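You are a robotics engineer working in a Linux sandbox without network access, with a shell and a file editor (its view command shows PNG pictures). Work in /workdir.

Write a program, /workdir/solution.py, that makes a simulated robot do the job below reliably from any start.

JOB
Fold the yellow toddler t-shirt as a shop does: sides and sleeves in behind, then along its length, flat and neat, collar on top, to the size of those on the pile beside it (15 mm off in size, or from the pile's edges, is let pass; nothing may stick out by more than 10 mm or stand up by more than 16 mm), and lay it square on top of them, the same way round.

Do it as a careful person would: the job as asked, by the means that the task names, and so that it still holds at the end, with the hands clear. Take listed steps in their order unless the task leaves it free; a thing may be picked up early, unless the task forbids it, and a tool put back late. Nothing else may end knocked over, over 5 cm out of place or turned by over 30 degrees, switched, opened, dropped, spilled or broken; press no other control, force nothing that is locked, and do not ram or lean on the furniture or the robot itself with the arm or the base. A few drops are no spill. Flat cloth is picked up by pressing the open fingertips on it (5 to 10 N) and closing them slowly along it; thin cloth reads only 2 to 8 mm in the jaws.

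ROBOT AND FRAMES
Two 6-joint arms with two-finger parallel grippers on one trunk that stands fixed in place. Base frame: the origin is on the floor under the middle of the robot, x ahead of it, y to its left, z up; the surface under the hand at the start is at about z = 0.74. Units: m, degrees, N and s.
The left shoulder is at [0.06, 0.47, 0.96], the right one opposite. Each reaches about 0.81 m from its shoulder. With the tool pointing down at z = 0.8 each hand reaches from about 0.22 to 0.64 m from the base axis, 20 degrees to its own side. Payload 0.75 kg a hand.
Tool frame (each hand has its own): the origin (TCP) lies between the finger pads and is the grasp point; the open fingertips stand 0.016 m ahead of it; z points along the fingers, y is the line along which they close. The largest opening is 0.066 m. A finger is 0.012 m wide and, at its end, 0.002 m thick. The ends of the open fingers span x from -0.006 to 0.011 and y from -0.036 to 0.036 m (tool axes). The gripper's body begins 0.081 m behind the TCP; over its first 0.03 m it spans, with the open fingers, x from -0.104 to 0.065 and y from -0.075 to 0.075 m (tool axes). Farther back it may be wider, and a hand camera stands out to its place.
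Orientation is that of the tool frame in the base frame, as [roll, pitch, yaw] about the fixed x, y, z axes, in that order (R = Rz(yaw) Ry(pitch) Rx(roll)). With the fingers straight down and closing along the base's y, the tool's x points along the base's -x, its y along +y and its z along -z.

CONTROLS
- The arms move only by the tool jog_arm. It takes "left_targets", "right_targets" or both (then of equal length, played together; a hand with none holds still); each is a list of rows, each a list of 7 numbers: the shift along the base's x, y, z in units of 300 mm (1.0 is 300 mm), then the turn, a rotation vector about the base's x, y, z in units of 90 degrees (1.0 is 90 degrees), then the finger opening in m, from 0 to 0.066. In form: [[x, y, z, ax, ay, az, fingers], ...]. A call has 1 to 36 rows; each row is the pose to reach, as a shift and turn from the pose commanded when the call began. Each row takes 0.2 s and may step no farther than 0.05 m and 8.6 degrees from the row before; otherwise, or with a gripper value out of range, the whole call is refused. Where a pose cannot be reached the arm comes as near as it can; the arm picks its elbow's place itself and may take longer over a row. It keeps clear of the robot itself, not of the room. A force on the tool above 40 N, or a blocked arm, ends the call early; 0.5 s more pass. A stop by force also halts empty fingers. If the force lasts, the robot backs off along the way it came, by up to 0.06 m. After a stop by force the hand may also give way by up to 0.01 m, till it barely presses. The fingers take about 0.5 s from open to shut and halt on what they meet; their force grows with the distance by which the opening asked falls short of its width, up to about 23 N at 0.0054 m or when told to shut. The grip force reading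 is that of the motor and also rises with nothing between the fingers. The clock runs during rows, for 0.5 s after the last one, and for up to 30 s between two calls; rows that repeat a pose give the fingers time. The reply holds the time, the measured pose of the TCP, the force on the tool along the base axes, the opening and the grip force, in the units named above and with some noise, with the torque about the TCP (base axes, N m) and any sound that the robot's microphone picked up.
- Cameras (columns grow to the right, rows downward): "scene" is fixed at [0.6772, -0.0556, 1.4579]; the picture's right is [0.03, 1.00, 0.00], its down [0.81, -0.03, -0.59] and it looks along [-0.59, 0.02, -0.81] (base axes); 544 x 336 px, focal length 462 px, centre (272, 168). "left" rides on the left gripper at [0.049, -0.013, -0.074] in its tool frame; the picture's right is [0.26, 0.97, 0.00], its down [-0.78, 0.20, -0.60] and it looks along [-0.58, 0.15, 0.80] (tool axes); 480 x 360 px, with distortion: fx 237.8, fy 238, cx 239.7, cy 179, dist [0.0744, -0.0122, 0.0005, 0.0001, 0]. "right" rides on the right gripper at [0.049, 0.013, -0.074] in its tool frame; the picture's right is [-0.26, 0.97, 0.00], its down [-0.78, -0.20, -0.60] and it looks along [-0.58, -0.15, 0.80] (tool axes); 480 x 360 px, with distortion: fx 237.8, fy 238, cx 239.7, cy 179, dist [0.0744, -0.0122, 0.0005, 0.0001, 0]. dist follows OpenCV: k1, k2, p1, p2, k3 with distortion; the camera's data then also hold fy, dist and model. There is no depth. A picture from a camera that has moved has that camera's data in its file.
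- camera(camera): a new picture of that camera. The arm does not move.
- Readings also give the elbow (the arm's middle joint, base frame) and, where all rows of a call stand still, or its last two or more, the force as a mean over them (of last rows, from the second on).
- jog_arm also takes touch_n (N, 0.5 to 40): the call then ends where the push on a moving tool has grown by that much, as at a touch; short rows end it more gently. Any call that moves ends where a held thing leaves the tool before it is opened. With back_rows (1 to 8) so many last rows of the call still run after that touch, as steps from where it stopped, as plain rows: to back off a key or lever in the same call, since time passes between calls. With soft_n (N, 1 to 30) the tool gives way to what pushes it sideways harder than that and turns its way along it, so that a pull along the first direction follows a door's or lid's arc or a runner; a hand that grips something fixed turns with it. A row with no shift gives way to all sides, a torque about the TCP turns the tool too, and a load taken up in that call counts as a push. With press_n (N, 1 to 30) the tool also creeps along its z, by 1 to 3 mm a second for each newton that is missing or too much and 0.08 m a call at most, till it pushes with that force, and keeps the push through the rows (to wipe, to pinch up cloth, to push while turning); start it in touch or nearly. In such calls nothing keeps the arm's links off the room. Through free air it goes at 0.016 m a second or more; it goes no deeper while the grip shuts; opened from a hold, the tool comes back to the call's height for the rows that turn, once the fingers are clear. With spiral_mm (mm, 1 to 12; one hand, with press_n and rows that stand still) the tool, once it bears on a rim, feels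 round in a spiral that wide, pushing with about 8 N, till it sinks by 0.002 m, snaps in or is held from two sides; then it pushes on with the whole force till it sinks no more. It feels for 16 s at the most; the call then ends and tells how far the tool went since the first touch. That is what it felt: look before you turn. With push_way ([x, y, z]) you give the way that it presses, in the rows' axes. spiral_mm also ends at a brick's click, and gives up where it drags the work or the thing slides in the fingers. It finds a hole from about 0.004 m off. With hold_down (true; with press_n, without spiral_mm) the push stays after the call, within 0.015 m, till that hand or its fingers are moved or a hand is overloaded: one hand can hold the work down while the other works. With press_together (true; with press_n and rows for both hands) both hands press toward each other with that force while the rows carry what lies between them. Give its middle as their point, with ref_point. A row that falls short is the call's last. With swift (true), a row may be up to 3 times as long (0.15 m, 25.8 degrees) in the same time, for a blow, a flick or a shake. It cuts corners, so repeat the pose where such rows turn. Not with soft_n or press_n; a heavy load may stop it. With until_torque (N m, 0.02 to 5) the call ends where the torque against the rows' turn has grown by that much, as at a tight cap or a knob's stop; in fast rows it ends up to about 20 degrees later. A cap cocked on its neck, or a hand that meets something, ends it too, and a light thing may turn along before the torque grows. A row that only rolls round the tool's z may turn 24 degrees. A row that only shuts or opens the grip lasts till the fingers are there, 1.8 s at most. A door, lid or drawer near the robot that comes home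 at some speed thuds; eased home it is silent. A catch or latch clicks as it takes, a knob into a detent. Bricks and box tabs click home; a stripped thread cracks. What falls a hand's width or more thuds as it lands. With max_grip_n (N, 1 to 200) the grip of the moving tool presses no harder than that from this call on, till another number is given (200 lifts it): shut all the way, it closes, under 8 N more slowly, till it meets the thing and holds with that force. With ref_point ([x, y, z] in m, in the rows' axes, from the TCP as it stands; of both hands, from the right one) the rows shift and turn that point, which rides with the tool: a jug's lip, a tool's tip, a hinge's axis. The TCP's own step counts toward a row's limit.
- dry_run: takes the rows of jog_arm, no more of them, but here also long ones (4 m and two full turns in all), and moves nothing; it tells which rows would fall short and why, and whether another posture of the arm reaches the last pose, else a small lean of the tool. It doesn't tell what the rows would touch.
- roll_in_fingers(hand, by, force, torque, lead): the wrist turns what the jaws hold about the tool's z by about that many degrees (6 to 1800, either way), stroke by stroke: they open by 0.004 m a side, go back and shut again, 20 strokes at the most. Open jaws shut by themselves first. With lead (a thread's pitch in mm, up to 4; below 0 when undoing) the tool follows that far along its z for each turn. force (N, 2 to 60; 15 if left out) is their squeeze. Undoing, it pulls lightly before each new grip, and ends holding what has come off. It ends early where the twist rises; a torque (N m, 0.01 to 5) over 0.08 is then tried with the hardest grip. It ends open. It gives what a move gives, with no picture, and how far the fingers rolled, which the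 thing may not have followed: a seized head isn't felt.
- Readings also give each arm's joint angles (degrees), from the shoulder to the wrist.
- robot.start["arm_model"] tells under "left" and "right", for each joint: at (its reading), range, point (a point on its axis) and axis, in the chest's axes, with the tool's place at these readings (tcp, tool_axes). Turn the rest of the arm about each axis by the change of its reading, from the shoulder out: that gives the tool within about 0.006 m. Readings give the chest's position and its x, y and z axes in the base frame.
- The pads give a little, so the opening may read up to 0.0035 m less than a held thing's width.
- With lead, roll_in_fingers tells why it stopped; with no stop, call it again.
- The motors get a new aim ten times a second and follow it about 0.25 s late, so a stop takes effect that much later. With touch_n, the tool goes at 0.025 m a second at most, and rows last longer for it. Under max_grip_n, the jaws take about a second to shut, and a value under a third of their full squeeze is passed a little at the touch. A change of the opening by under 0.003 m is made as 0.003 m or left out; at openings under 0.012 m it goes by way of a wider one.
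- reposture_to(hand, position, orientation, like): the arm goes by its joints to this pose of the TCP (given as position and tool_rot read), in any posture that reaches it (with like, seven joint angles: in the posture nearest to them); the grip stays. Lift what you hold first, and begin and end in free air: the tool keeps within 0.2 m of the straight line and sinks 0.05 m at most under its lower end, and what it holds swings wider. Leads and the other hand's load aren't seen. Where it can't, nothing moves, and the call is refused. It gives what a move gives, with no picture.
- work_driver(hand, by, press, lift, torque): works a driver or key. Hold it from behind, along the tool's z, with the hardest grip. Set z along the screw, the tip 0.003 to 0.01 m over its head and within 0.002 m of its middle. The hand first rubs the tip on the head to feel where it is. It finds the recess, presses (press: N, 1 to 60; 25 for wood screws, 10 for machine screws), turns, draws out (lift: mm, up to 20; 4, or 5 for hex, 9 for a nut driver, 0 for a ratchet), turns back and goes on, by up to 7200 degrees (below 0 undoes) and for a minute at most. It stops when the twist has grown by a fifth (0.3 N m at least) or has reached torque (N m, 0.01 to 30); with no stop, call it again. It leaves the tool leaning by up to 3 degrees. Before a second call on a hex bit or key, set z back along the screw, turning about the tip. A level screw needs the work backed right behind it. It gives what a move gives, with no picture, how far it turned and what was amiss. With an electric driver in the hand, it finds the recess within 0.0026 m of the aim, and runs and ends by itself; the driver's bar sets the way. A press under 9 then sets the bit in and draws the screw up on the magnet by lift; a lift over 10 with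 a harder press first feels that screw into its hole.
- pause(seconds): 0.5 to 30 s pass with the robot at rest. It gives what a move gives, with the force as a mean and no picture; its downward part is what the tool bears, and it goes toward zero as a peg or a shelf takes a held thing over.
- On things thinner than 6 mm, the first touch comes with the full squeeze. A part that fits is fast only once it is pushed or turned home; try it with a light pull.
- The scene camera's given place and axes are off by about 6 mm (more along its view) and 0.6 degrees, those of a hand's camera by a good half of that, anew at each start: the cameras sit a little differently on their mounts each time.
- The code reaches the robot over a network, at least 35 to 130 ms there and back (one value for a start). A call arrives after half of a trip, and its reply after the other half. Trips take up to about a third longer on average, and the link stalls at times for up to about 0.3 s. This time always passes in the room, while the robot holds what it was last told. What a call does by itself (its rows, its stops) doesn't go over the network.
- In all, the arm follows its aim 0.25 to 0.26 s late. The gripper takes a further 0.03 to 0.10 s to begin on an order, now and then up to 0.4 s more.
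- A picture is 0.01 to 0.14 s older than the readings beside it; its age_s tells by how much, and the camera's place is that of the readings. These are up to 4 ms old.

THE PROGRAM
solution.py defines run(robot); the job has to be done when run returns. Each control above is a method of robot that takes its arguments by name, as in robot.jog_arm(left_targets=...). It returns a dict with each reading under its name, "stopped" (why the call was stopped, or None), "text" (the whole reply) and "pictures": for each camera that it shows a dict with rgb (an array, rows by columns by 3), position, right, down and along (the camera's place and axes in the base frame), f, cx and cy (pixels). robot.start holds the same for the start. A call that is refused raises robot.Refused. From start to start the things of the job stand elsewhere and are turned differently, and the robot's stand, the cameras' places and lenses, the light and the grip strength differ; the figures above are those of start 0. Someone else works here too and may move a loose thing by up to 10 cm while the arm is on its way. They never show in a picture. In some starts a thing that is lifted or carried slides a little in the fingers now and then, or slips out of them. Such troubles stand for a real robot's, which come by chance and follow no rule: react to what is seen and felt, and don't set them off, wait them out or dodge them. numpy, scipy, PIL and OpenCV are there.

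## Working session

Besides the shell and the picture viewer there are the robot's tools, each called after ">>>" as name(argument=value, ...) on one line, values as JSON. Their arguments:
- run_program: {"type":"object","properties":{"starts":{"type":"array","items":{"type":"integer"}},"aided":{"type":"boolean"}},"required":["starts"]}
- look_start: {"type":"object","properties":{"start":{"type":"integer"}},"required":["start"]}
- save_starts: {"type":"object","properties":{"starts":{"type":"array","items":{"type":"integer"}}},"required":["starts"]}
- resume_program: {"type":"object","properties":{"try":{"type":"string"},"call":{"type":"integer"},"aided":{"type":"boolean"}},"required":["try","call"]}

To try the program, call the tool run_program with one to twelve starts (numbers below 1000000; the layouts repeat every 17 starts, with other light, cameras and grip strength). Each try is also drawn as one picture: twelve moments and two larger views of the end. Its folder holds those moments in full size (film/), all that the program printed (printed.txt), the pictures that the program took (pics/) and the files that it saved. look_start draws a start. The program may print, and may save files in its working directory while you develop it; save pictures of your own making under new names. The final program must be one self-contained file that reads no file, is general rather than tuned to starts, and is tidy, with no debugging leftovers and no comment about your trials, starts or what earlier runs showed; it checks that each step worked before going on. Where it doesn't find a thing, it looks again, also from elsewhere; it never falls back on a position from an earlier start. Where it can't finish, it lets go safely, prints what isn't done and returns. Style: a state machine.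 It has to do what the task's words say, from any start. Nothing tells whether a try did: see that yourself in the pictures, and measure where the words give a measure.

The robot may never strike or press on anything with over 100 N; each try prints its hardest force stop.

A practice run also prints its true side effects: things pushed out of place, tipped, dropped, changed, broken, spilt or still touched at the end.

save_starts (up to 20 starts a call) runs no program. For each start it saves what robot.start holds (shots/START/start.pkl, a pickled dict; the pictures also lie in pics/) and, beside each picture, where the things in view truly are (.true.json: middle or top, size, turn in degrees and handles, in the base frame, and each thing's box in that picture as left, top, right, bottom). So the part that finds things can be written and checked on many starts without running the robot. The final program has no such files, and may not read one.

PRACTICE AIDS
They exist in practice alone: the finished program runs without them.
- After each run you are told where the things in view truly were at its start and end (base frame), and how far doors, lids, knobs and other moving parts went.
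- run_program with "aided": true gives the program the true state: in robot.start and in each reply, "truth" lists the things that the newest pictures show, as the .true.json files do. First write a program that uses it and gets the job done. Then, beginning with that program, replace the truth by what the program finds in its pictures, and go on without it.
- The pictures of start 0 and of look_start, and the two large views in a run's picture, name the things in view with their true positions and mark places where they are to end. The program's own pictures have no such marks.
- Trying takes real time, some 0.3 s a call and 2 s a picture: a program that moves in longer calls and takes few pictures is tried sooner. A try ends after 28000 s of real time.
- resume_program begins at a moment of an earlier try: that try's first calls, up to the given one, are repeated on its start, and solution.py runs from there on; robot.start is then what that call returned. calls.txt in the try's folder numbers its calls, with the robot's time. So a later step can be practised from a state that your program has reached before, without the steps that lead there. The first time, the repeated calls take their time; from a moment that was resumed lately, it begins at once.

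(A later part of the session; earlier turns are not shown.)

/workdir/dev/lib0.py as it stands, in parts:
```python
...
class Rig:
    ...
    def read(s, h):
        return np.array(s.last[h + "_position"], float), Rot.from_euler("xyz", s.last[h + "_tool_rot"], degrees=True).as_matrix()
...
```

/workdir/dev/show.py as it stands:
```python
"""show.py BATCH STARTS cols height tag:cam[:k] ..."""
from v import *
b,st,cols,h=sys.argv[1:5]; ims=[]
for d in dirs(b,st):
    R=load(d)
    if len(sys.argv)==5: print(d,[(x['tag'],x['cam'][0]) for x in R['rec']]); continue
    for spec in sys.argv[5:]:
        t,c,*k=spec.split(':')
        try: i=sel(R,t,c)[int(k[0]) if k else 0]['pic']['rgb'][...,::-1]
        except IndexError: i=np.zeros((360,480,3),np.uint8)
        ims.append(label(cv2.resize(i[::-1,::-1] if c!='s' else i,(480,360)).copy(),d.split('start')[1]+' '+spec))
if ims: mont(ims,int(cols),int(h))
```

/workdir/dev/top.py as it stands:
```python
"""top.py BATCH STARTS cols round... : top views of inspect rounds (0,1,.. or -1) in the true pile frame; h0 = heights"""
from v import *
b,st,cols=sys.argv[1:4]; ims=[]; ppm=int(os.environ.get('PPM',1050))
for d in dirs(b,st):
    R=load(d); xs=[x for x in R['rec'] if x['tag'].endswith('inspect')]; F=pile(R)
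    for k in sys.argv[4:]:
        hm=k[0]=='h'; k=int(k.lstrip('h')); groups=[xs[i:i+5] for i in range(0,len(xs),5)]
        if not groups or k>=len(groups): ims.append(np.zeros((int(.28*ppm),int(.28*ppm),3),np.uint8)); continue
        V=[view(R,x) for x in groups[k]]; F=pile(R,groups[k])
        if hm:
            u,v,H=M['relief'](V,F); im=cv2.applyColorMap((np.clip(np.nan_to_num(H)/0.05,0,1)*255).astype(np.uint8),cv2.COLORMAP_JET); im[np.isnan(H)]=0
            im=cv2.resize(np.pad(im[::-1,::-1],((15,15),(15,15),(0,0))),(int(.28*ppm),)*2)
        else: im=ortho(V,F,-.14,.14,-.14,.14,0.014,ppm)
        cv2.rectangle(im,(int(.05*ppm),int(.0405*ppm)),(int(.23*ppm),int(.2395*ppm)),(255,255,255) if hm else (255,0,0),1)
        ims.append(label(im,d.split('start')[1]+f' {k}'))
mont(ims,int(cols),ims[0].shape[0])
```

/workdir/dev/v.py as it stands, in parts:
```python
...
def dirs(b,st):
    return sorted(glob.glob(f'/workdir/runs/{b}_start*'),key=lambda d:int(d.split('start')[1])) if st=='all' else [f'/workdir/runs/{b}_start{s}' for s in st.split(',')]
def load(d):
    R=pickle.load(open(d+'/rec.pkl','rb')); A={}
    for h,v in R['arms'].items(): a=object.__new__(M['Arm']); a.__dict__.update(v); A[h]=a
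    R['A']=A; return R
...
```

View /tmp/a.png

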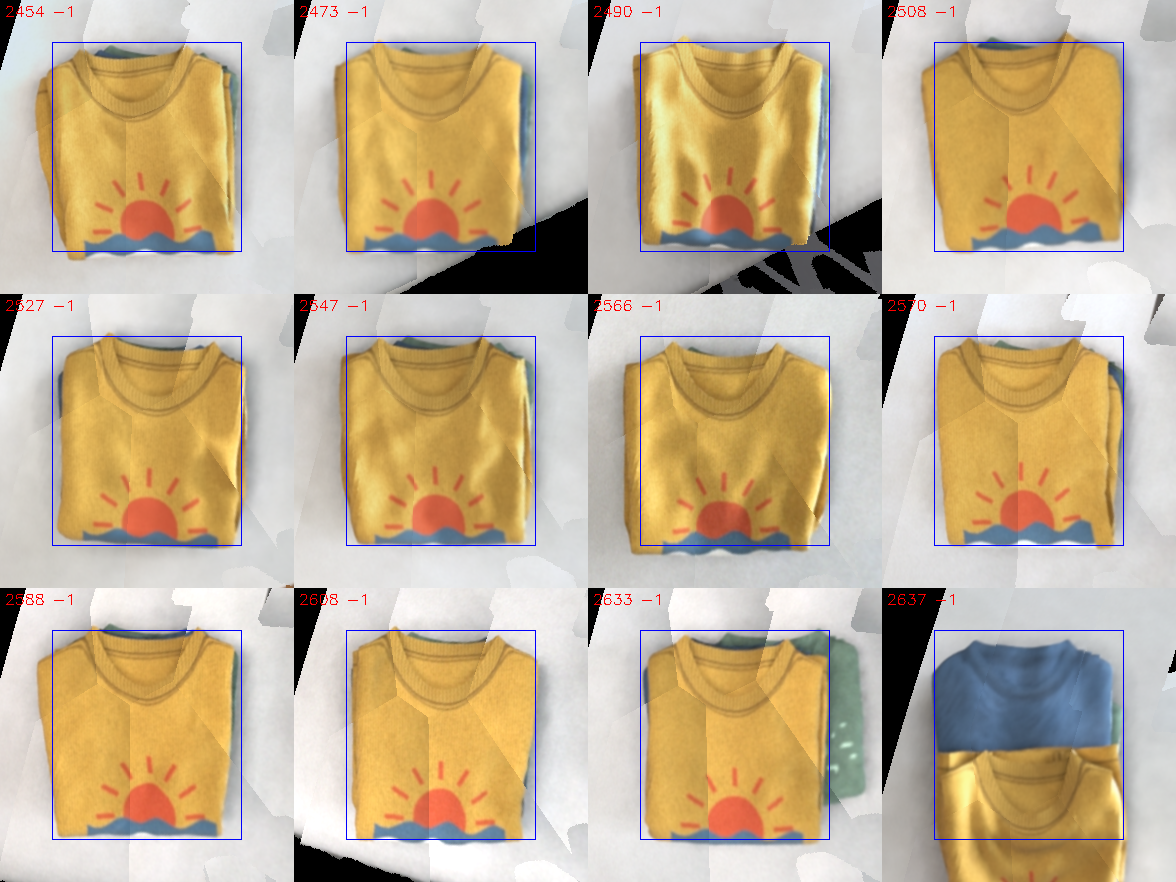

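```bash
cd /workdir/dev; cat > pilet.py <<'E'
from v import *
b,st=sys.argv[1:3]
for d in dirs(b,st):
    R=load(d); last={}; print('#',d[-4:])
    for x in R['rec']:
        for k in ('blue','green'):
            B=x['truth'].get(k)
            if B:
                p=np.r_[np.array(B['centre'])*1000,B['yaw']]
                if k not in last or abs(p-last[k]).max()>2.1: print('   ',x['n'],x['tag'],k,p.round()); last[k]=p
E
python3 pilet.py 024 2637,2633,2566; awk '/== release/,0' /workdir/runs/024_start2637/log.txt | grep -v "inspect\]" | cut -c1-250 | grep -v "o=0.06[56].*" | head -50
```

```text
# 2637
    5 survey.find_shirt blue [ 399. -503.  770. -109.]
    5 survey.find_shirt green [ 399. -512.  750. -112.]
    143 inspect blue [ 448. -511.  770. -106.]
    143 inspect green [ 421. -514.  750. -112.]
    172 inspect blue [ 494. -529.  770. -109.]
    172 inspect green [ 458. -527.  750. -115.]
# 2633
    2 survey.find_shirt blue [ 518. -367.  772.  -71.]
    2 survey.find_shirt green [ 525. -366.  751.  -74.]
    61 fold_sleeve.aim blue [ 518. -366.  769.  -71.]
    68 check_side blue [ 510. -331.  770.  -84.]
    68 check_side green [ 526. -372.  750.  -79.]
# 2566
    5 survey.find_shirt blue [ 413. -443.  770. -100.]
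    5 survey.find_shirt green [ 416. -451.  750. -103.]
    122 draw_flush blue [ 412. -449.  770.  -99.]
    126 draw_flush blue [ 412. -455.  770.  -97.]
    200 inspect blue [ 418. -452.  770.  -97.]
    200 inspect green [ 419. -451.  750. -102.]
== release
[127 release.let_go] t=180.4 
    r tip=[0.386, -0.5668, 0.801] err=[0.3, 0.6, 0.4] rerr=[-0.1, -0.1, 0.8] F=[-1.0, 1.2, 0.2] o=0.0199 g=0.1 q=[-41, 28, 117, 44, 66, -54]
[128 release.let_go] t=182.1 
    r tip=[0.3721, -0.6104, 0.8704] err=[1.5, 0.5, 2.4] rerr=[-0.0, -0.1, 0.1] F=[-0.1, 1.2, -2.6] o=0.0199 g=0.1 q=[-47, 21, 111, 38, 79, -47]
== inspect
    FOLLOW [0, 0] 0.0 0/0
    RESULT seen neck [90, 14] 0.034 sides [[83, 90], [95, 88]] fold [99, 92] shift [3, -3] turn 3.3 bump 28 lag 11 rear 288 ['the shirt is not flat']
    TRUE top 52 c [-9, 0, 14] box [[-99, 73, 11], [-82, -84, 29], [81, -85, 10], [80, 87, 31]] neck [89, 8, 7] own [[80, 47, 10], [77, -28, 10], [7, 41, 12], [11, -39, 9]] pile [ 0.399 -0.503] -19.0 mine [6, 4]
== pat
    PATS [[-77, 59], [-75, 18], [-73, -24], [-71, -65], [-35, -58], [-35, 52], [10, 57], [55, 57], [55, -61], [10, -61]]
[139 pat.hover] t=192.4 
    r tip=[0.3634, -0.4204, 0.8482] err=[4.5, 1.2, 3.2] rerr=[-0.0, -0.0, -0.0] F=[0.7, 0.3, 0.7] o=0.0 g=16.8 q=[10, 4, 127, -2, 51, 119]
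[140 pat] t=198.4 
    r tip=[0.3729, -0.4751, 0.8248] err=[-4.9, -0.7, -3.6] rerr=[-0.2, -0.2, 0.5] F=[-3.2, 0.4, 0.9] o=0.0 g=16.9 q=[-1, 8, 127, -2, 47, 108]
[141 pat] t=204.5 
    r tip=[0.3899, -0.5613, 0.8198] err=[-5.4, 0.0, -5.2] rerr=[-0.1, 0.1, -0.1] F=[-0.2, -0.4, -2.0] o=0.0 g=16.5 q=[-15, 13, 121, -2, 48, 94]
== inspect
    FOLLOW [0, 0] 0.0 0/297
    RESULT seen neck [60, 10] 0.028 sides [[81, 93], [87, 85]] fold [90, 91] shift [-9, 0] turn 1.8 bump 13 lag 4 rear 294 ["the shirt's size is off", 'the shirt is not square on the pile']
    TRUE top 33 c [-77, -6, 2] box [[-139, 80, -28], [-155, -85, -22], [18, -93, 10], [13, 83, 13]] neck [12, -2, 8] own [[14, 43, 10], [15, -36, 11], [-62, 35, 13], [-53, -44, 9]] pile [ 0.448 -0.511] -16.0 mine [-43, -2]
== smooth_top
[152 smooth_top.drag.hover] t=213.5 
[153 smooth_top.drag] t=215.1 
[154 smooth_top.drag] t=216.4 
[155 smooth_top.drag.steer] t=217.4 
    DRAG want [-3, -8] 0.0 got [-1, -2, 0] [-1, -5, 0] F [ 0.8  0.2 10. ] [3.8 5.1 8.1] [3.3 4.3 7.2]
[156 smooth_top.drag] t=218.6 
== inspect
    FOLLOW [0, 0] 0.0 0/297
    RESULT seen neck [60, 7] 0.025 sides [[81, 92], [88, 86]] fold [90, 91] shift [-9, 0] turn 1.7 bump 14 lag 2 rear 293 ["the shirt's size is off", 'the shirt is not square on the pile']
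    TRUE top 32 c [-78, -7, 1] box [[-139, 79, -28], [-156, -85, -23], [18, -94, 10], [13, 83, 13]] neck [12, -5, 8] own [[14, 43, 11], [15, -36, 11], [-62, 34, 13], [-53, -44, 9]] pile [ 0.448 -0.511] -16.0 mine [-43, -2]
== square
[167 square.drag.hover] t=229.0 
[168 square.drag] t=230.6 
[169 square.drag] t=232.1 
    DRAG want [13, -4] -1.7 got [23, -5, 0] [23, -5, 0] F [-1.4  0.7  9.3] [-4.3  0.8  2.5] [-4.3  0.8  2.5]
[170 square.drag] t=233.3 
== inspect
    FOLLOW [0, 0] -0.0 0/129
    RESULT nocollar 0.019 [63, -6] [158, 167]
    TRUE top 34 c [-114, -9, -6] box [[-184, 74, -19], [-192, -88, -27], [-16, -89, 16], [-22, 80, 5]] neck [-33, -7, 6] own [[-23, 41, 11], [-23, -34, 11], [-102, 33, 7], [-91, -45, 10]] pile [ 0.494 -0.529] -19.0 mine [-93, -2]
== seek_pack
[181 seek_pack] t=243.5 
[184 seek_pack] t=245.3 
[187 seek_pack] t=246.7 
[190 retire] t=247.8 
UNDONE ["the shirt's size is off", 'the shirt is not square on the pile']
```

View /workdir/runs/024_start2637/film.png

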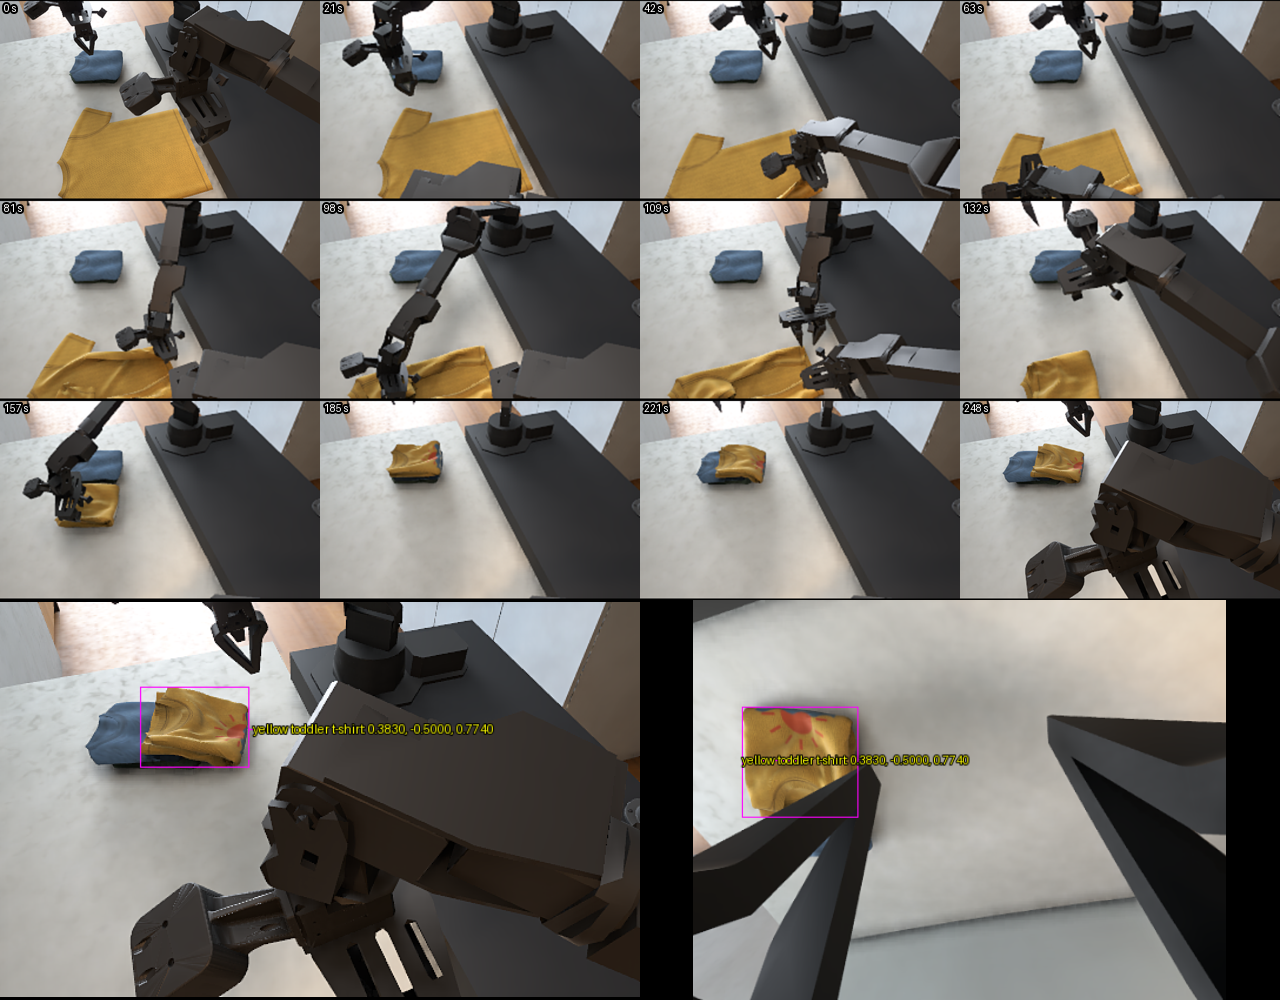

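```bash
cd /workdir/dev; grep -n -A22 "^\[59 \|^\[60 " /workdir/runs/024_start2633/log.txt | cut -c1-230 | head -40; grep FIT /workdir/runs/024_start2633/log.txt | cut -c1-80; python3 show.py 024 2633 3 360 fold_sleeve.aim:r:0 check_side:r:1 check_side:r:2; python3 - <<'E'
import glob,re,numpy as np
rows=[]
for b in ('020','021','024'):
  for d in sorted(glob.glob(f'/workdir/runs/{b}_*')):
    t=open(d+'/log.txt').read(); dep=re.search(r"PAT_DEPTH': (\S+?)[,}]",t); dep=float(dep[1])*1000 if dep else 6
    if '== pat' not in t: continue
    i=t.index('== pat'); j=t.index('TRUE',i); seg=t[i:t.index('\n',j)]
    e=[eval(x) for x in re.findall(r' err=(\[.*?\])',seg[:seg.index('== inspect')])]
    T0=re.findall(r'TRUE top (\d+) c (\[.*?\]).*pile \[(.*?)\]',t[:i])[-1]; T1=re.findall(r'TRUE top (\d+) c (\[.*?\]).*pile \[(.*?)\]',seg)[0]
    mv=1000*(np.array(T1[2].split(),float)-np.array(T0[2].split(),float))
    rows.append((dep+np.mean([x[2] for x in e[1:]]),d[-4:],dep,e,T0[0],T1[0],np.subtract(eval(T1[1]),eval(T0[1]))[:2],mv.round()))
for r in sorted(rows,key=lambda r:r[0]): print(round(r[0],1),*r[1:])
E
```

```text
106:[59 fold_hem.let_go] t=91.0 
107-    r tip=[0.2996, -0.0501, 0.8071] err=[1.5, -1.3, -2.9] rerr=[-0.4, 0.1, 0.1] F=[-0.2, 0.2, -1.3] o=0.0184 g=0.1 q=[61, 36, 84, 0, 60, 55]
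108-== fold_sleeve
109:[60 fold_sleeve.aim.hover] t=93.6 
110-    r tip=[0.5478, -0.2476, 0.7823] err=[-0.5, -2.2, 1.0] rerr=[-0.3, 0.7, -0.2] F=[-3.9, -0.4, 3.1] o=0.0384 g=0.0 q=[23, 47, 68, 4, 64, 16]
111-    NEAR right [12, 17] -7.8 36/36
112-[62 fold_sleeve.pinch] t=95.9 
113-    r tip=[0.5615, -0.2199, 0.7458] err=[0.9, 8.8, 2.5] rerr=[0.6, -1.1, 0.5] F=[-0.5, 1.0, 6.8] o=0.038 g=0.1 q=[25, 54, 61, 4, 62, 17]
114-[63 fold_sleeve.pinch] t=98.9 
115-    r tip=[0.5647, -0.2112, 0.7437] err=[5.2, -1.3, 1.7] rerr=[0.2, -1.0, -0.1] F=[-4.9, -2.8, 6.1] o=0.0024 g=6.4 q=[26, 56, 58, 4, 64, 19]
116-    PINCH [('right', 0.0024, [-5, 1, -2], 0.0029)]
117-[64 fold_sleeve.swing] t=103.2 
118-    r tip=[0.5599, 0.0101, 0.7676] err=[1.2, 0.6, -0.4] rerr=[0.0, -0.4, 0.1] F=[-2.6, -3.2, 0.7] o=0.0024 g=6.5 q=[44, 66, 37, 0, 48, 39]
119-[65 fold_sleeve.let_go] t=104.2 
120-    r tip=[0.5595, 0.0101, 0.7651] err=[0.8, 0.6, -2.9] rerr=[0.1, -0.4, 0.1] F=[2.0, 1.9, 0.8] o=0.0196 g=0.1 q=[44, 67, 37, 0, 48, 39]
121-[66 fold_sleeve.let_go] t=106.0 
122-    r tip=[0.5558, 0.036, 0.8235] err=[-1.5, 1.6, -8.5] rerr=[-0.0, 0.1, 0.2] F=[4.6, 5.1, -1.5] o=0.0196 g=0.1 q=[46, 62, 38, -1, 46, 41]
123-== check_side
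124-[67 check_side] t=107.6 
125-    r tip=[0.539, -0.0252, 0.9835] err=[-1.0, 4.8, 3.5] rerr=[0.6, -0.8, 0.6] F=[3.2, 3.7, 0.3] o=0.0656 g=0.0 q=[43, 45, 37, 0, 69, 40]
126-[69 check_side] t=109.6 
127-    r tip=[0.3482, -0.1456, 0.9983] err=[-1.8, 4.4, -1.7] rerr=[0.3, -0.4, 0.1] F=[2.4, 2.6, 1.0] o=0.0656 g=0.0 q=[46, 19, 74, 5, 92, 44]
128-    FIT side right folds [91, 85] 316/353 out 0 [91, 91, 91, 91, 91] at [ 0.265 -0.032] 3.2 top 28 c [211, -3, 7] box [[385, 79, 6], [6, 69, 9], [14, -80, 14], [385, -76, 3]] neck [389, 2, 2] own [[33, -21, 22], [18, 13, 14], 
129-== fold_length
130-[72 fold_length] t=113.1 
131-    l tip=[0.4267, 0.0893, 0.9493] err=[-1.7, 1.6, -0.7] rerr=[0.2, 0.3, -0.3] F=[-1.6, 3.3, -0.7] o=0.066 g=0.0 q=[40, 27, 72, 15, 71, 132]
    FIT cover 1.27 smooth True 1.00 at [ 0.203 -0.064] 0.1 top 8 c [209, 0, 2] b
    FIT cover 1.02 smooth True 0.92 at [ 0.275 -0.029] 2.5 top 14 c [210, 2, 2] 
    FIT side left folds [79, 79] 364/404 out 0 [80, 81, 83, 85, 85] at [ 0.268 -
    FIT side right folds [91, 85] 316/353 out 0 [91, 91, 91, 91, 91] at [ 0.265 
    FIT strip folds [78, 75, 87, 87, 10] 422/459 end 11 at [ 0.266 -0.039] 5.6 t
    FIT collar [-1, -4] 191/205 at [ 0.175 -0.047] 4.9 top 167 c [256, -4, 37] bTraceback (most recent call last):
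  File "<stdin>", line 8, in <module>
ValueError: substring not found
```

View /tmp/a.png

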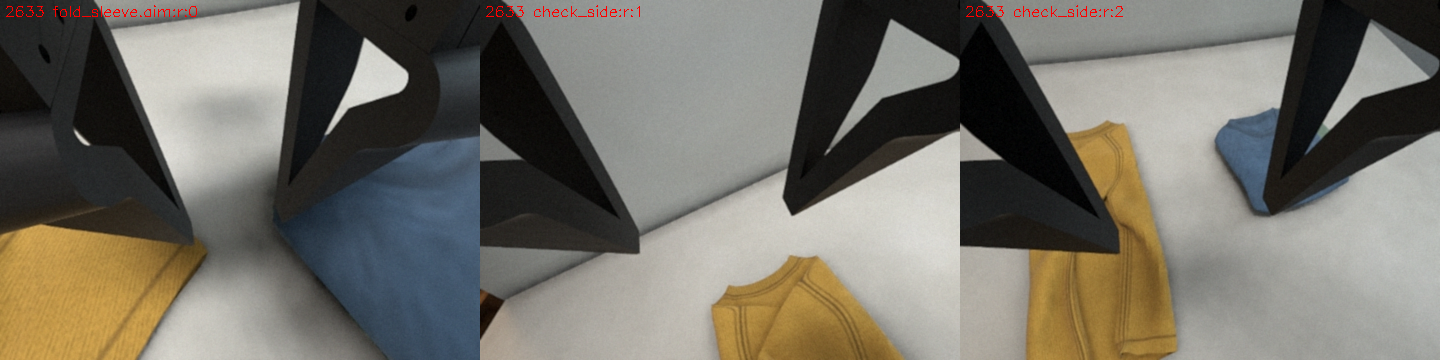

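```bash
cd /workdir/dev; python3 - <<'E'
import glob,re,numpy as np
rows=[];S=[]
for b in ('020','021','024'):
  for d in sorted(glob.glob(f'/workdir/runs/{b}_*')):
    t=open(d+'/log.txt').read(); dep=re.search(r"PAT_DEPTH': (\S+?)[,}]",t); dep=float(dep[1])*1000 if dep else 6
    n=int(d[-4:])
    for m in re.finditer(r'== fold_sleeve\n.*\n +(\w) tip=(\[.*?\]).*F=(\[.*?\]).*\n +NEAR \w+ (\[.*?\])',t):
        S.append((m[1],*eval(m[4])))
        if m[1]=='r' and n%17 in (3,6,14,15): print('   sleeve',n,n%17,m[2],m[3],m[4])
    if '== pat\n' not in t: continue
    i=t.index('== pat\n'); j=t.index('TRUE',i); seg=t[i:t.index('\n',j)]
    e=[eval(x) for x in re.findall(r' err=(\[.*?\])',seg[:seg.index('== inspect')])]
    T0=re.findall(r'TRUE top (\d+) c (\[.*?\]).*pile \[(.*?)\]',t[:i])[-1]; T1=re.findall(r'TRUE top (\d+) c (\[.*?\]).*pile \[(.*?)\]',seg)[0]
    mv=1000*(np.array(T1[2].split(),float)-np.array(T0[2].split(),float))
    rows.append((dep+np.mean([x[2] for x in e[1:]]),d[-4:],n%17,dep,[[round(y) for y in x] for x in e],T0[0],T1[0],np.subtract(eval(T1[1]),eval(T0[1]))[:2],mv.round()))
for h in 'lr': A=np.array([s[1:] for s in S if s[0]==h]); print(h,A.mean(0).round(),A.std(0).round(),A.min(0),A.max(0))
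for r in sorted(rows,key=lambda r:r[0]): print(round(r[0],1),*r[1:])
E
```

```text
Traceback (most recent call last):
  File "<stdin>", line 12, in <module>
ValueError: substring not found
```

```bash
cd /workdir/dev; cat > pats.py <<'E'
import glob,re,sys,numpy as np
rows=[];S=[]
for b in sys.argv[1:]:
  for d in sorted(glob.glob(f'/workdir/runs/{b}_*')):
    t=open(d+'/log.txt').read(); dep=re.search(r"PAT_DEPTH': (\S+?)[,}]",t); dep=float(dep[1])*1000 if dep else 6
    n=int(d.split('start')[1])
    for m in re.finditer(r'== fold_sleeve\n.*\n +(\w) tip=(\[.*?\]).*F=(\[.*?\]).*\n +NEAR \w+ (\[.*?\])',t):
        S.append((m[1],*eval(m[4])))
        if m[1]=='r' and n%17 in (3,6,14,15): print('   sleeve',n,n%17,m[2],m[3],m[4])
    if '== pat\n' not in t: continue
    i=t.index('== pat\n'); j=t.index('TRUE',i); seg=t[i:t.index('\n',j)]
    if '== inspect' not in seg: continue
    e=[eval(x) for x in re.findall(r' err=(\[.*?\])',seg[:seg.index('== inspect')])]
    T0=re.findall(r'TRUE top (\d+) c (\[.*?\]).*pile \[(.*?)\]',t[:i])[-1]; T1=re.findall(r'TRUE top (\d+) c (\[.*?\]).*pile \[(.*?)\]',seg)[0]
    mv=1000*(np.array(T1[2].split(),float)-np.array(T0[2].split(),float))
    rows.append((dep+np.mean([x[2] for x in e[1:]]),d[-4:],n%17,dep,[[round(y) for y in x] for x in e],T0[0],T1[0],np.subtract(eval(T1[1]),eval(T0[1]))[:2],mv.round()))
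for h in 'lr': A=np.array([s[1:] for s in S if s[0]==h]); print(h,A.mean(0).round(),A.std(0).round(),A.min(0),A.max(0))
for r in sorted(rows,key=lambda r:r[0]): print(round(r[0],1),*r[1:])
E
python3 pats.py 020 021 024
```

```text
   sleeve 2080 6 [0.5367, -0.2205, 0.7814] [-0.9, 0.2, 0.3] [-4, 13]
   sleeve 2105 14 [0.5419, -0.2287, 0.7774] [-4.0, -1.2, 1.1] [6, 8]
   sleeve 2242 15 [0.54, -0.2367, 0.7788] [-1.9, -0.8, 0.7] [9, 11]
   sleeve 2250 6 [0.5384, -0.2233, 0.7816] [1.6, 0.1, 0.9] [-7, 7]
   sleeve 2267 6 [0.5387, -0.2202, 0.7803] [-1.1, -1.4, 0.3] [-2, 16]
   sleeve 2343 14 [0.5407, -0.2309, 0.7812] [0.5, -0.1, 1.4] [-7, 15]
   sleeve 2395 15 [0.5438, -0.2436, 0.7796] [-2.4, -1.5, 2.1] [11, 14]
   sleeve 2454 6 [0.5441, -0.2227, 0.7807] [1.5, 0.1, 0.7] [-7, 3]
   sleeve 2547 14 [0.5418, -0.227, 0.7807] [-0.7, -0.4, 1.4] [-9, 16]
   sleeve 2570 3 [0.538, -0.2253, 0.7838] [0.2, 0.3, 0.8] [-14, 10]
   sleeve 2633 15 [0.5478, -0.2476, 0.7823] [-3.9, -0.4, 3.1] [12, 17]
l [ -6. -18.] [6. 4.] [-18 -27] [12 -7]
r [-4. 12.] [7. 5.] [-14   2] [12 19]
-1.3 2395 15 6.0 [[-1, 2, 0], [0, 0, -2], [1, -5, -13]] 65 31 [-3 -2] [0. 0.]
0.8 2633 15 6 [[0, -1, -1], [-1, 1, -2], [-3, 1, -8]] 51 28 [-3 -4] [0. 0.]
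0.8 2323 11 6.0 [[0, 1, 3], [-2, 0, -2], [-1, 0, -8]] 56 30 [-10  -4] [3. 0.]
1.0 2570 3 6 [[-2, 0, -2], [-1, -1, -2], [1, -3, -8]] 80 33 [-3 -4] [0. 0.]
1.6 2547 14 6 [[-2, 0, 1], [1, 2, 1], [0, 2, -10]] 50 29 [-4 -1] [0. 0.]
1.6 2637 2 6 [[4, 1, 3], [-5, -1, -4], [-5, 0, -5]] 52 33 [-68  -6] [49. -8.]
2.2 2608 7 6 [[-2, -1, 0], [-2, -1, -2], [1, 0, -5]] 47 31 [-4 -1] [0. 0.]
2.4 2454 6 6 [[1, -1, 0], [-2, 1, -2], [-2, 3, -5]] 54 30 [-2  0] [0. 0.]
2.6 2566 16 6 [[-1, 0, 1], [1, -1, -2], [0, -2, -4]] 45 32 [-13   1] [0. 0.]
2.8 2414 0 6.0 [[1, 0, 0], [0, 0, 0], [-1, -1, -6]] 41 32 [-4  0] [0. 0.]
3.2 2508 9 6 [[-2, -3, 0], [2, 1, 1], [4, 2, -7]] 50 29 [-3 -1] [0. 0.]
3.4 2527 11 6 [[0, 0, 1], [-2, 5, 0], [-1, 3, -5]] 48 29 [-4 -2] [1. 0.]
3.7 2250 6 6.0 [[-1, 0, -1], [0, 0, 2], [0, 0, -7]] 57 31 [-1 -2] [0. 0.]
5.0 2358 12 6.0 [[1, -3, 1], [-4, 1, -1], [0, 0, -1]] 52 29 [-7 -4] [1. 0.]
5.0 2588 4 6 [[2, -1, 0], [-1, 3, 0], [-1, 2, -2]] 55 31 [-7 -2] [0. 1.]
5.8 2473 8 6 [[3, -2, 1], [-2, 1, 0], [0, 3, 0]] 46 30 [-3  2] [0. 0.]
5.8 2343 14 8.0 [[-2, 2, 0], [1, 0, 3], [1, 1, -8]] 50 32 [-2 -1] [0. 0.]
7.0 2267 6 8.0 [[0, 0, -3], [1, 2, 1], [-1, 3, -3]] 47 30 [-2 -2] [0. 0.]
7.0 2286 8 6.0 [[0, -3, 0], [1, 1, 1], [2, 1, 1]] 51 29 [-1  0] [0. 0.]
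7.2 2372 9 8.0 [[0, -1, -1], [0, 2, 2], [2, -1, -3]] 49 34 [-1 -1] [0. 0.]
8.4 2404 7 8.0 [[-2, -1, 1], [2, -2, 0], [4, -1, 1]] 43 29 [-2  1] [0. 0.]
8.4 2490 8 6 [[1, -1, -1], [-1, 0, 2], [1, 1, 3]] 47 32 [-1 -1] [0. 0.]
9.8 2303 8 8.0 [[2, -2, -2], [-1, 0, 2], [1, 0, 2]] 46 26 [-1 -1] [0. 0.]
10.4 2447 16 8.0 [[0, -2, -3], [0, 1, 3], [2, -1, 2]] 66 29 [-4 -1] [0. 0.]
```

```bash
cd /workdir/dev; python3 - <<'E'
import glob,re,numpy as np
for b in ('021','024'):
  for d in sorted(glob.glob(f'/workdir/runs/{b}_*'),key=lambda d:int(d[-4:])%17):
    t=open(d+'/log.txt').read()
    out=[]
    for k in ('smooth_top','square'):
        for m in re.finditer(k+r'\.drag\.hover\].*\n.*\n.*\n +r tip=(\[.*?\]).*F=(\[.*?\])',t): out.append(f"{k[1]} {1000*(eval(m[1])[2]-.78):.0f}/{eval(m[2])[2]:.0f}")
    print(d[-4:],int(d[-4:])%17,out)
E
sed -n '/== pat/,/== inspect/p' /workdir/runs/024_start2566/log.txt | cut -c1-200 | head -12; python3 res2.py 024 2566,2454,2508 | cut -c1-220
```

```text
2414 0 ['q 9/18']
2250 6 ['m 11/11', 'm 10/11', 'q 10/17', 'q 10/18', 'q 10/20', 'q 10/23']
2267 6 ['m 9/10', 'm 9/8', 'm 9/7', 'q 8/17', 'q 8/18', 'q 8/16', 'q 8/21', 'q 8/21']
2404 7 ['m 10/7', 'm 9/11', 'q 9/20', 'q 9/21', 'q 8/25']
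2286 8 ['m 9/8', 'm 8/9', 'm 8/8', 'q 9/20', 'q 9/13', 'q 8/15', 'q 8/18']
2303 8 ['m 8/10', 'm 9/5', 'm 9/3', 'q 9/11', 'q 8/15', 'q 8/18', 'q 8/16', 'q 9/12']
2372 9 ['m 11/7', 'm 11/9', 'm 10/12', 'q 10/22', 'q 10/21', 'q 10/19', 'q 10/23', 'q 10/21']
2323 11 ['q 9/18']
2358 12 []
2343 14 ['m 8/6', 'q 8/17', 'q 7/18']
2395 15 ['m 8/10', 'm 8/9', 'm 8/8', 'q 8/17']
2447 16 ['m 9/10', 'm 9/14', 'm 11/11', 'q 10/21', 'q 9/19', 'q 10/19', 'q 9/19', 'q 9/21']
2637 2 ['m 11/10', 'q 4/9']
2570 3 ['m 7/9', 'm 7/6', 'q 8/16']
2588 4 ['q 9/24', 'q 9/20']
2454 6 ['q 9/17']
2608 7 ['q 9/17']
2473 8 ['q 9/16']
2490 8 ['m 8/10', 'm 9/5', 'q 9/18']
2508 9 ['m 9/11']
2527 11 []
2547 14 ['m 8/9', 'q 8/16']
2633 15 ['q 9/18']
2566 16 ['m 11/9', 'q 9/25', 'q 10/20']
== pat
    PATS [[-91, 59], [-85, 18], [-80, -24], [-74, -65], [-35, -58], [-35, 52], [10, 57], [55, 57], [55, -61], [10, -61]]
[141 pat.hover] t=194.1 
    r tip=[0.3488, -0.3667, 0.8463] err=[-0.9, -0.1, 1.3] rerr=[-0.2, 0.0, 0.1] F=[0.6, -0.3, 0.8] o=0.0 g=25.5 q=[21, 4, 127, -4, 48, 122]
[142 pat] t=200.2 
    r tip=[0.378, -0.4172, 0.8259] err=[1.4, -1.3, -2.5] rerr=[0.1, 0.2, 0.1] F=[-2.7, -0.7, -0.3] o=0.0 g=25.5 q=[10, 9, 125, -4, 45, 112]
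[143 pat] t=206.2 
    r tip=[0.4079, -0.5012, 0.8206] err=[0.5, -2.2, -4.4] rerr=[0.2, -0.0, -0.3] F=[-0.4, -0.6, -1.8] o=0.0 g=25.6 q=[-4, 14, 119, -4, 46, 97]
== inspect
== pat
    PATS [[-35, -51], [-35, 59], [10, 64], [55, 64], [55, -54], [10, -54]]
[185 pat.hover] t=248.4 
# 2566 L 16 {} ['HOVER inside 0.89 outside 0.00'] ['0.0063 0.0072 left 0.00'] ['[-6, 5] -0.2'] pinches 6
   seen top 45 neck [82, 18] u -108 v 104 -78 pile [0, -6] mine [-6, 17] | [[89,100],[103,97]] [114,95] [-4,-3] 6.3 26
      pat
   seen top 32 neck [69, 22] u -120 v 114 -73 pile [0, -6] mine [-6, 8] | [[100,110],[92,86]] [120,108] [-16,8] 4.7 13
      drag [-2, -15] 0.0 [-3, -15, 0]
   seen top 32 neck [67, 11] u -120 v 102 -78 pile [0, -6] mine [-6, 6] | [[99,104],[92,89]] [120,111] [-17,6] 3.0 14
      drag [19, -9] -3.0 [21, -7, 0]
   seen top 33 neck [82, 8] u -107 v 102 -86 pile [0, -6] mine [-6, 6] | [[98,103],[93,94]] [113,99] [-4,4] 3.4 14
      pat
   seen top 33 neck [82, 7] u -106 v 104 -87 pile [0, -6] mine [-6, 6] | [[98,104],[95,95]] [111,98] [-3,3] 3.4 14
      pat
   seen top 29 neck [75, 3] u -116 v 99 -92 pile [6, -3] mine [-6, 6] | [[91,97],[102,102]] [120,105] [-11,-4] 4.0 11
      drag [16, 4] -4.0 [18, 4, 0]
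   seen top 29 neck [86, 0] u -98 v 97 -94 pile [7, -3] mine [-7, 6] | [[96,98],[96,102]] [102,97] [2,-1] 0.4 11
      pat
   seen top 30 neck [86, 2] u -99 v 97 -93 pile [7, -3] mine [-7, 6] | [[98,98],[95,101]] [103,98] [1,0] 0.3 11
# 2454 L 6 {} ['HOVER inside 1.00 outside 0.00'] ['0.0062 0.0072 left 0.00'] ['[-1, 2] 0.2'] pinches 6
   seen top 54 neck [79, 11] u -112 v 88 -83 pile [0, 0] mine [-1, 3] | [[87,98],[90,81]] [112,109] [-6,4] 3.5 31
      pat
   seen top 30 neck [78, 10] u -113 v 99 -86 pile [0, 0] mine [-1, 3] | [[88,101],[87,81]] [113,107] [-8,5] 3.8 10
      drag [9, -10] -3.8 [12, -5, 0]
   seen top 32 neck [86, 7] u -106 v 94 -86 pile [0, 0] mine [-1, 3] | [[87,99],[87,84]] [107,102] [-1,4] 3.4 11
      pat
   seen top 29 neck [86, 7] u -104 v 94 -86 pile [0, 0] mine [-1, 3] | [[88,100],[86,83]] [106,102] [-2,5] 3.1 8
# 2508 L 9 {} ['HOVER inside 1.00 outside 0.00'] ['0.007 0.0073 left 0.00'] ['[7, 3] 0.3'] pinches 6
   seen top 50 neck [90, 16] u -98 v 102 -83 pile [0, 0] mine [7, 3] | [[88,105],[92,87]] [105,97] [1,4] 4.8 28
      pat
   seen top 29 neck [87, 14] u -102 v 108 -85 pile [0, 0] mine [7, 3] | [[88,102],[91,88]] [106,95] [0,3] 4.5 7
      drag [-2, -12] 0.0 [-3, -13, 0]
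   seen top 28 neck [86, 5] u -101 v 98 -89 pile [0, 0] mine [7, 3] | [[84,95],[94,93]] [106,96] [0,-2] 3.6 7
```

```bash
cd /workdir/dev; python3 - <<'E'
import glob,re,numpy as np
A=[]
for b in ('021','024'):
  for d in sorted(glob.glob(f'/workdir/runs/{b}_*')):
    t=open(d+'/log.txt').read()
    s=eval(re.findall(r'strip folds (\[.*?\])',t)[-1]); p=eval(re.findall(r'PACK .*? size (\[.*?\])',t)[0]); z=eval(re.findall(r'PILE near size (\[.*?\])',t)[0])
    L=re.findall(r'sides (\[\[.*?\]\])',t); w=np.array(eval(L[1])).sum(0)
    A.append([*s[:4],s[0]+s[2],s[1]+s[3],*p,*w,z[1]+8])
    if b=='024': print(d[-4:],A[-1])
print(np.mean(A,0).round(),np.std(A,0).round(1))
E
PPM=1900 python3 top.py 024 2454,2473,2490,2547,2570,2633 3 -1
```

```text
2454 [79, 68, 94, 87, 173, 155, 205, 170, np.int64(175), np.int64(182), 181]
2473 [74, 80, 82, 90, 156, 170, 200, 173, np.int64(172), np.int64(172), 180]
2490 [74, 76, 85, 90, 159, 166, 200, 176, np.int64(163), np.int64(146), 181]
2508 [77, 72, 87, 96, 164, 168, 202, 174, np.int64(179), np.int64(190), 180]
2527 [73, 75, 85, 95, 158, 170, 199, 168, np.int64(173), np.int64(176), 180]
2547 [77, 82, 85, 85, 162, 167, 199, 170, np.int64(176), np.int64(177), 180]
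2566 [76, 81, 98, 89, 174, 170, 204, 171, np.int64(192), np.int64(196), 181]
2570 [68, 71, 85, 88, 153, 159, 202, 165, np.int64(164), np.int64(174), 179]
2588 [51, 79, 82, 94, 133, 173, 200, 165, np.int64(172), np.int64(185), 181]
2608 [73, 68, 92, 93, 165, 161, 201, 171, np.int64(164), np.int64(173), 179]
2633 [78, 75, 87, 87, 165, 162, 201, 166, np.int64(167), np.int64(169), 179]
2637 [81, 79, 78, 91, 159, 170, 199, 170, np.int64(168), np.int64(178), 181]
[ 75.  76.  86.  91. 161. 167. 201. 171. 174. 181. 180.] [ 8.3  4.2  5.6  3.8 10.3  5.5  2.6  4.6  7.5 11.   0.7]
```

View /tmp/a.png

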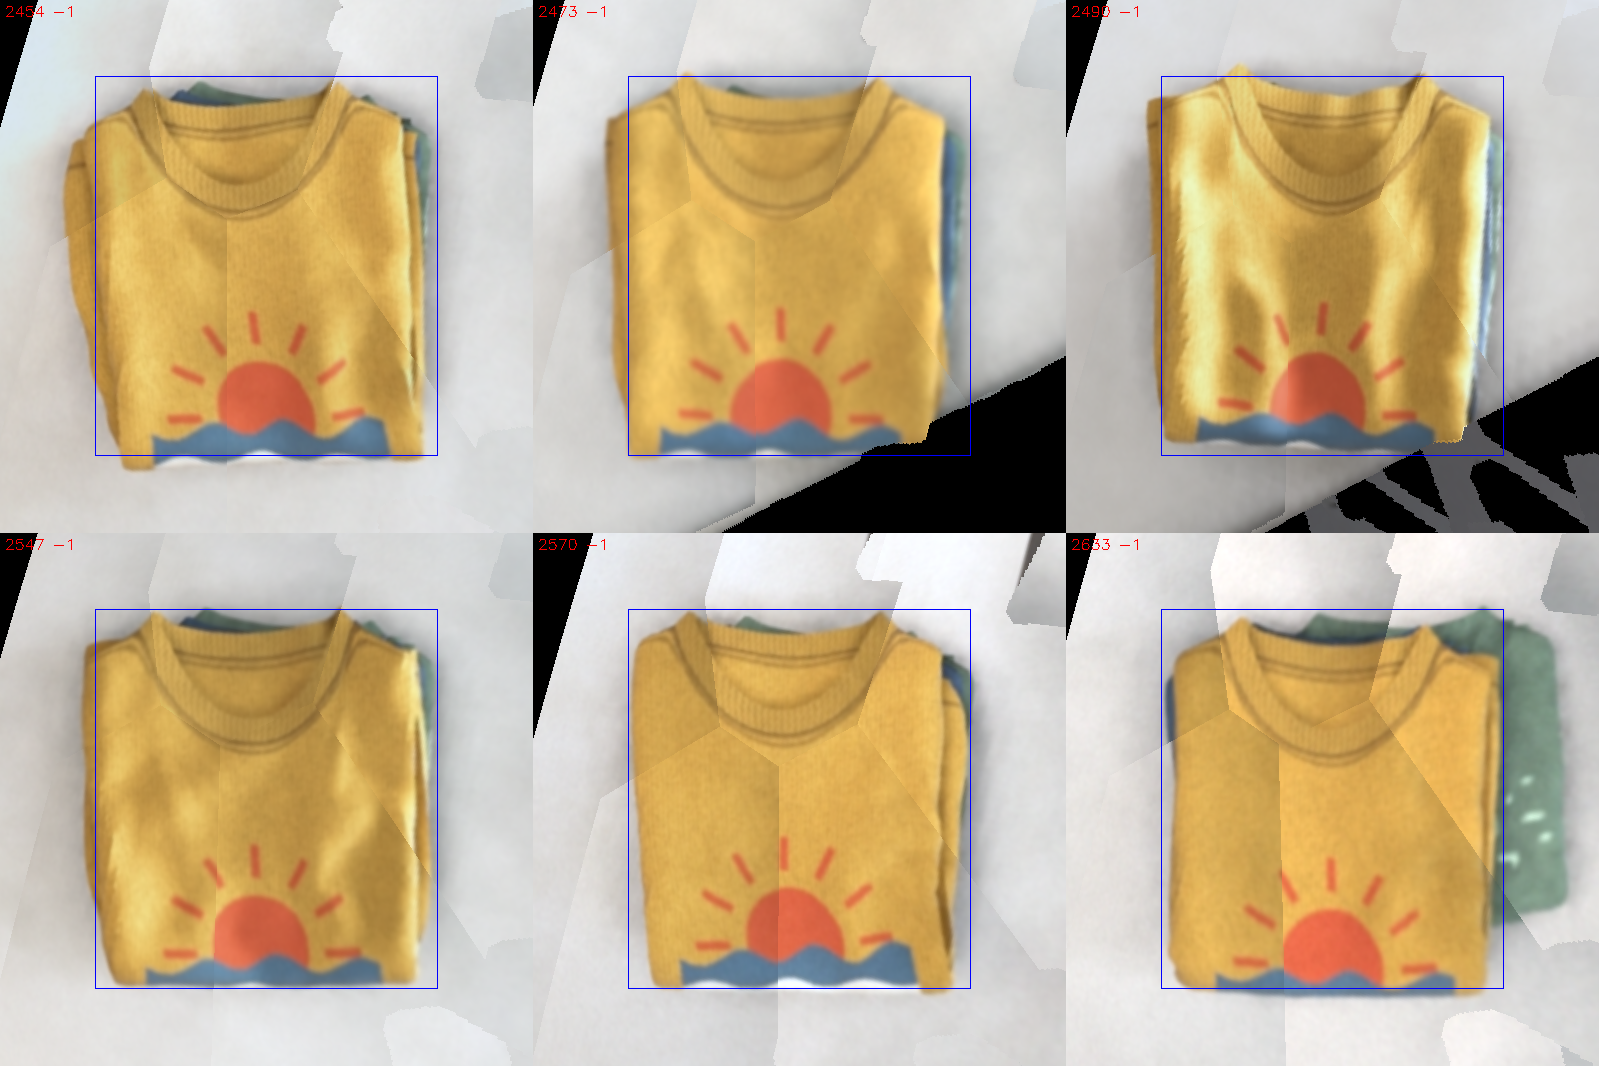

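```bash
cd /workdir/dev; for n in 2570 2490 2547 2473 2588 2608; do echo "# $n"; grep -E "RESULT seen|DRAG|== (pat|square|smooth_top)" /workdir/runs/024_start$n/log.txt | sed -E "s/ +RESULT seen neck (\[[^]]*\]) \S+ sides (\[\[.*\]\]) fold (\[[^]]*\]) shift (\[[^]]*\]) turn (\S+) bump (\S+) lag (\S+).*/   nk \1 \2 \3 sh \4 t \5 b \6 lag \7/; s/ F \[.*//" | paste -sd' ' | sed 's/==/\n /g'; done; python3 show.py 024 2490,2637,2527,2570 4 300 draw_flush:l:0 seek_pile:l:0
```

```text
# 2570
   nk [82, 30] [[86, 99], [78, 73]] [110, 85] sh [-2, 9] t 7.8 b 44 lag 15 
  pat    nk [82, 29] [[82, 98], [82, 76]] [112, 99] sh [-6, 6] t 5.8 b 8 lag 16 
  smooth_top     DRAG want [7, -19] 0.0 got [6, -10, 0] [9, -18, 0]    nk [84, 10] [[72, 85], [89, 85]] [110, 101] sh [-5, -4] t 4.5 b 10 lag 8 
  smooth_top     DRAG want [4, -12] 0.0 got [3, -5, -1] [4, -8, -1]    nk [84, 7] [[70, 83], [90, 84]] [110, 101] sh [-5, -5] t 4.5 b 10 lag 6 
  square     DRAG want [4, 11] -4.6 got [5, 6, -1] [6, 14, 0]    nk [92, 9] [[79, 85], [83, 84]] [100, 101] sh [2, -1] t 0.6 b 7 lag 6 
  pat    nk [91, 12] [[83, 89], [80, 82]] [98, 102] sh [1, 2] t -0.2 b 7 lag 7
# 2490
   nk [96, 25] [[100, 73], [66, 67]] [91, 86] sh [10, 10] t -3.2 b 19 lag 20 
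  pat    nk [92, 22] [[98, 80], [65, 66]] [97, 84] sh [7, 12] t -0.3 b 7 lag 13 
  smooth_top     DRAG want [-10, -18] 0.0 got [-11, -15, 1] [-11, -15, 1]    nk [88, 2] [[88, 58], [75, 78]] [99, 87] sh [3, -2] t -2.3 b 10 lag 10 
  smooth_top     DRAG want [-8, -14] 0.0 got [-9, -14, 1] [-9, -14, 1]    nk [86, -6] [[89, 92], [76, 79]] [99, 87] sh [3, 7] t 2.5 b 11 lag -15 
  square     DRAG want [7, -2] -3.1 got [5, 0, 0] [8, -1, 0]    nk [91, -4] [[90, 93], [75, 82]] [94, 85] sh [7, 7] t 1.4 b 11 lag -12 
  pat    nk [92, 2] [[91, 93], [75, 82]] [93, 86] sh [7, 7] t 1.0 b 5 lag -6
# 2547
   nk [87, 20] [[93, 96], [83, 80]] [99, 103] sh [-1, 7] t -0.0 b 26 lag 10 
  pat    nk [82, 15] [[94, 97], [82, 80]] [100, 103] sh [-4, 7] t 0.1 b 8 lag 4 
  smooth_top     DRAG want [0, -9] 0.0 got [-1, -2, 0] [-2, -7, 0]    nk [80, 14] [[94, 96], [83, 81]] [102, 106] sh [-6, 7] t -0.1 b 8 lag 4 
  square     DRAG want [9, -10] 0.1 got [6, -2, 0] [10, -5, 0]    nk [86, 10] [[91, 95], [86, 83]] [101, 100] sh [-1, 4] t 1.2 b 10 lag 2 
  pat    nk [85, 10] [[92, 96], [86, 84]] [101, 101] sh [-2, 4] t 1.0 b 8 lag 2
# 2473
   nk [95, 17] [[92, 97], [81, 74]] [98, 85] sh [8, 9] t 4.6 b 17 lag 3 
  pat    nk [89, 17] [[96, 100], [76, 72]] [103, 87] sh [3, 12] t 4.4 b 5 lag 1 
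  square     DRAG want [1, -9] -4.9 got [0, -6, 0] [0, -10, 0]    nk [91, 8] [[94, 98], [78, 76]] [101, 88] sh [4, 10] t 3.6 b 8 lag -5 
  pat    nk [89, 9] [[94, 98], [78, 77]] [101, 89] sh [3, 9] t 3.2 b 5 lag -3
# 2588
   nk [86, 17] [[95, 108], [77, 76]] [103, 98] sh [-1, 12] t 2.9 b 32 lag -1 
  pat    nk [80, 17] [[95, 109], [77, 76]] [106, 95] sh [-4, 13] t 4.4 b 11 lag -1 
  square     DRAG want [9, -14] -4.4 got [8, -8, 0] [11, -16, -1]    nk [85, -2] [[88, 100], [79, 84]] [106, 94] sh [-2, 6] t 3.5 b 13 lag -12 
  square     DRAG want [5, -8] -3.5 got [2, 0, -1] [6, -4, 0]    nk [86, -6] [[87, 98], [80, 86]] [105, 93] sh [-1, 5] t 3.2 b 13 lag -14 
  pat    nk [85, -3] [[87, 99], [82, 89]] [104, 95] sh [-1, 4] t 2.7 b 11 lag -10
# 2608
   nk [98, 17] [[93, 93], [69, 77]] [94, 98] sh [7, 10] t -1.8 b 17 lag 7 
  pat    nk [90, 12] [[93, 94], [71, 79]] [99, 99] sh [1, 9] t -0.9 b 8 lag 3 
  square     DRAG want [2, -13] 0.9 got [0, -11, 0] [0, -11, 0]    nk [88, 3] [[87, 87], [78, 88]] [102, 101] sh [-1, 2] t -1.1 b 7 lag 1 
  pat    nk [88, -1] [[84, 86], [81, 90]] [101, 101] sh [-1, 0] t -1.0 b 8 lag -1
```

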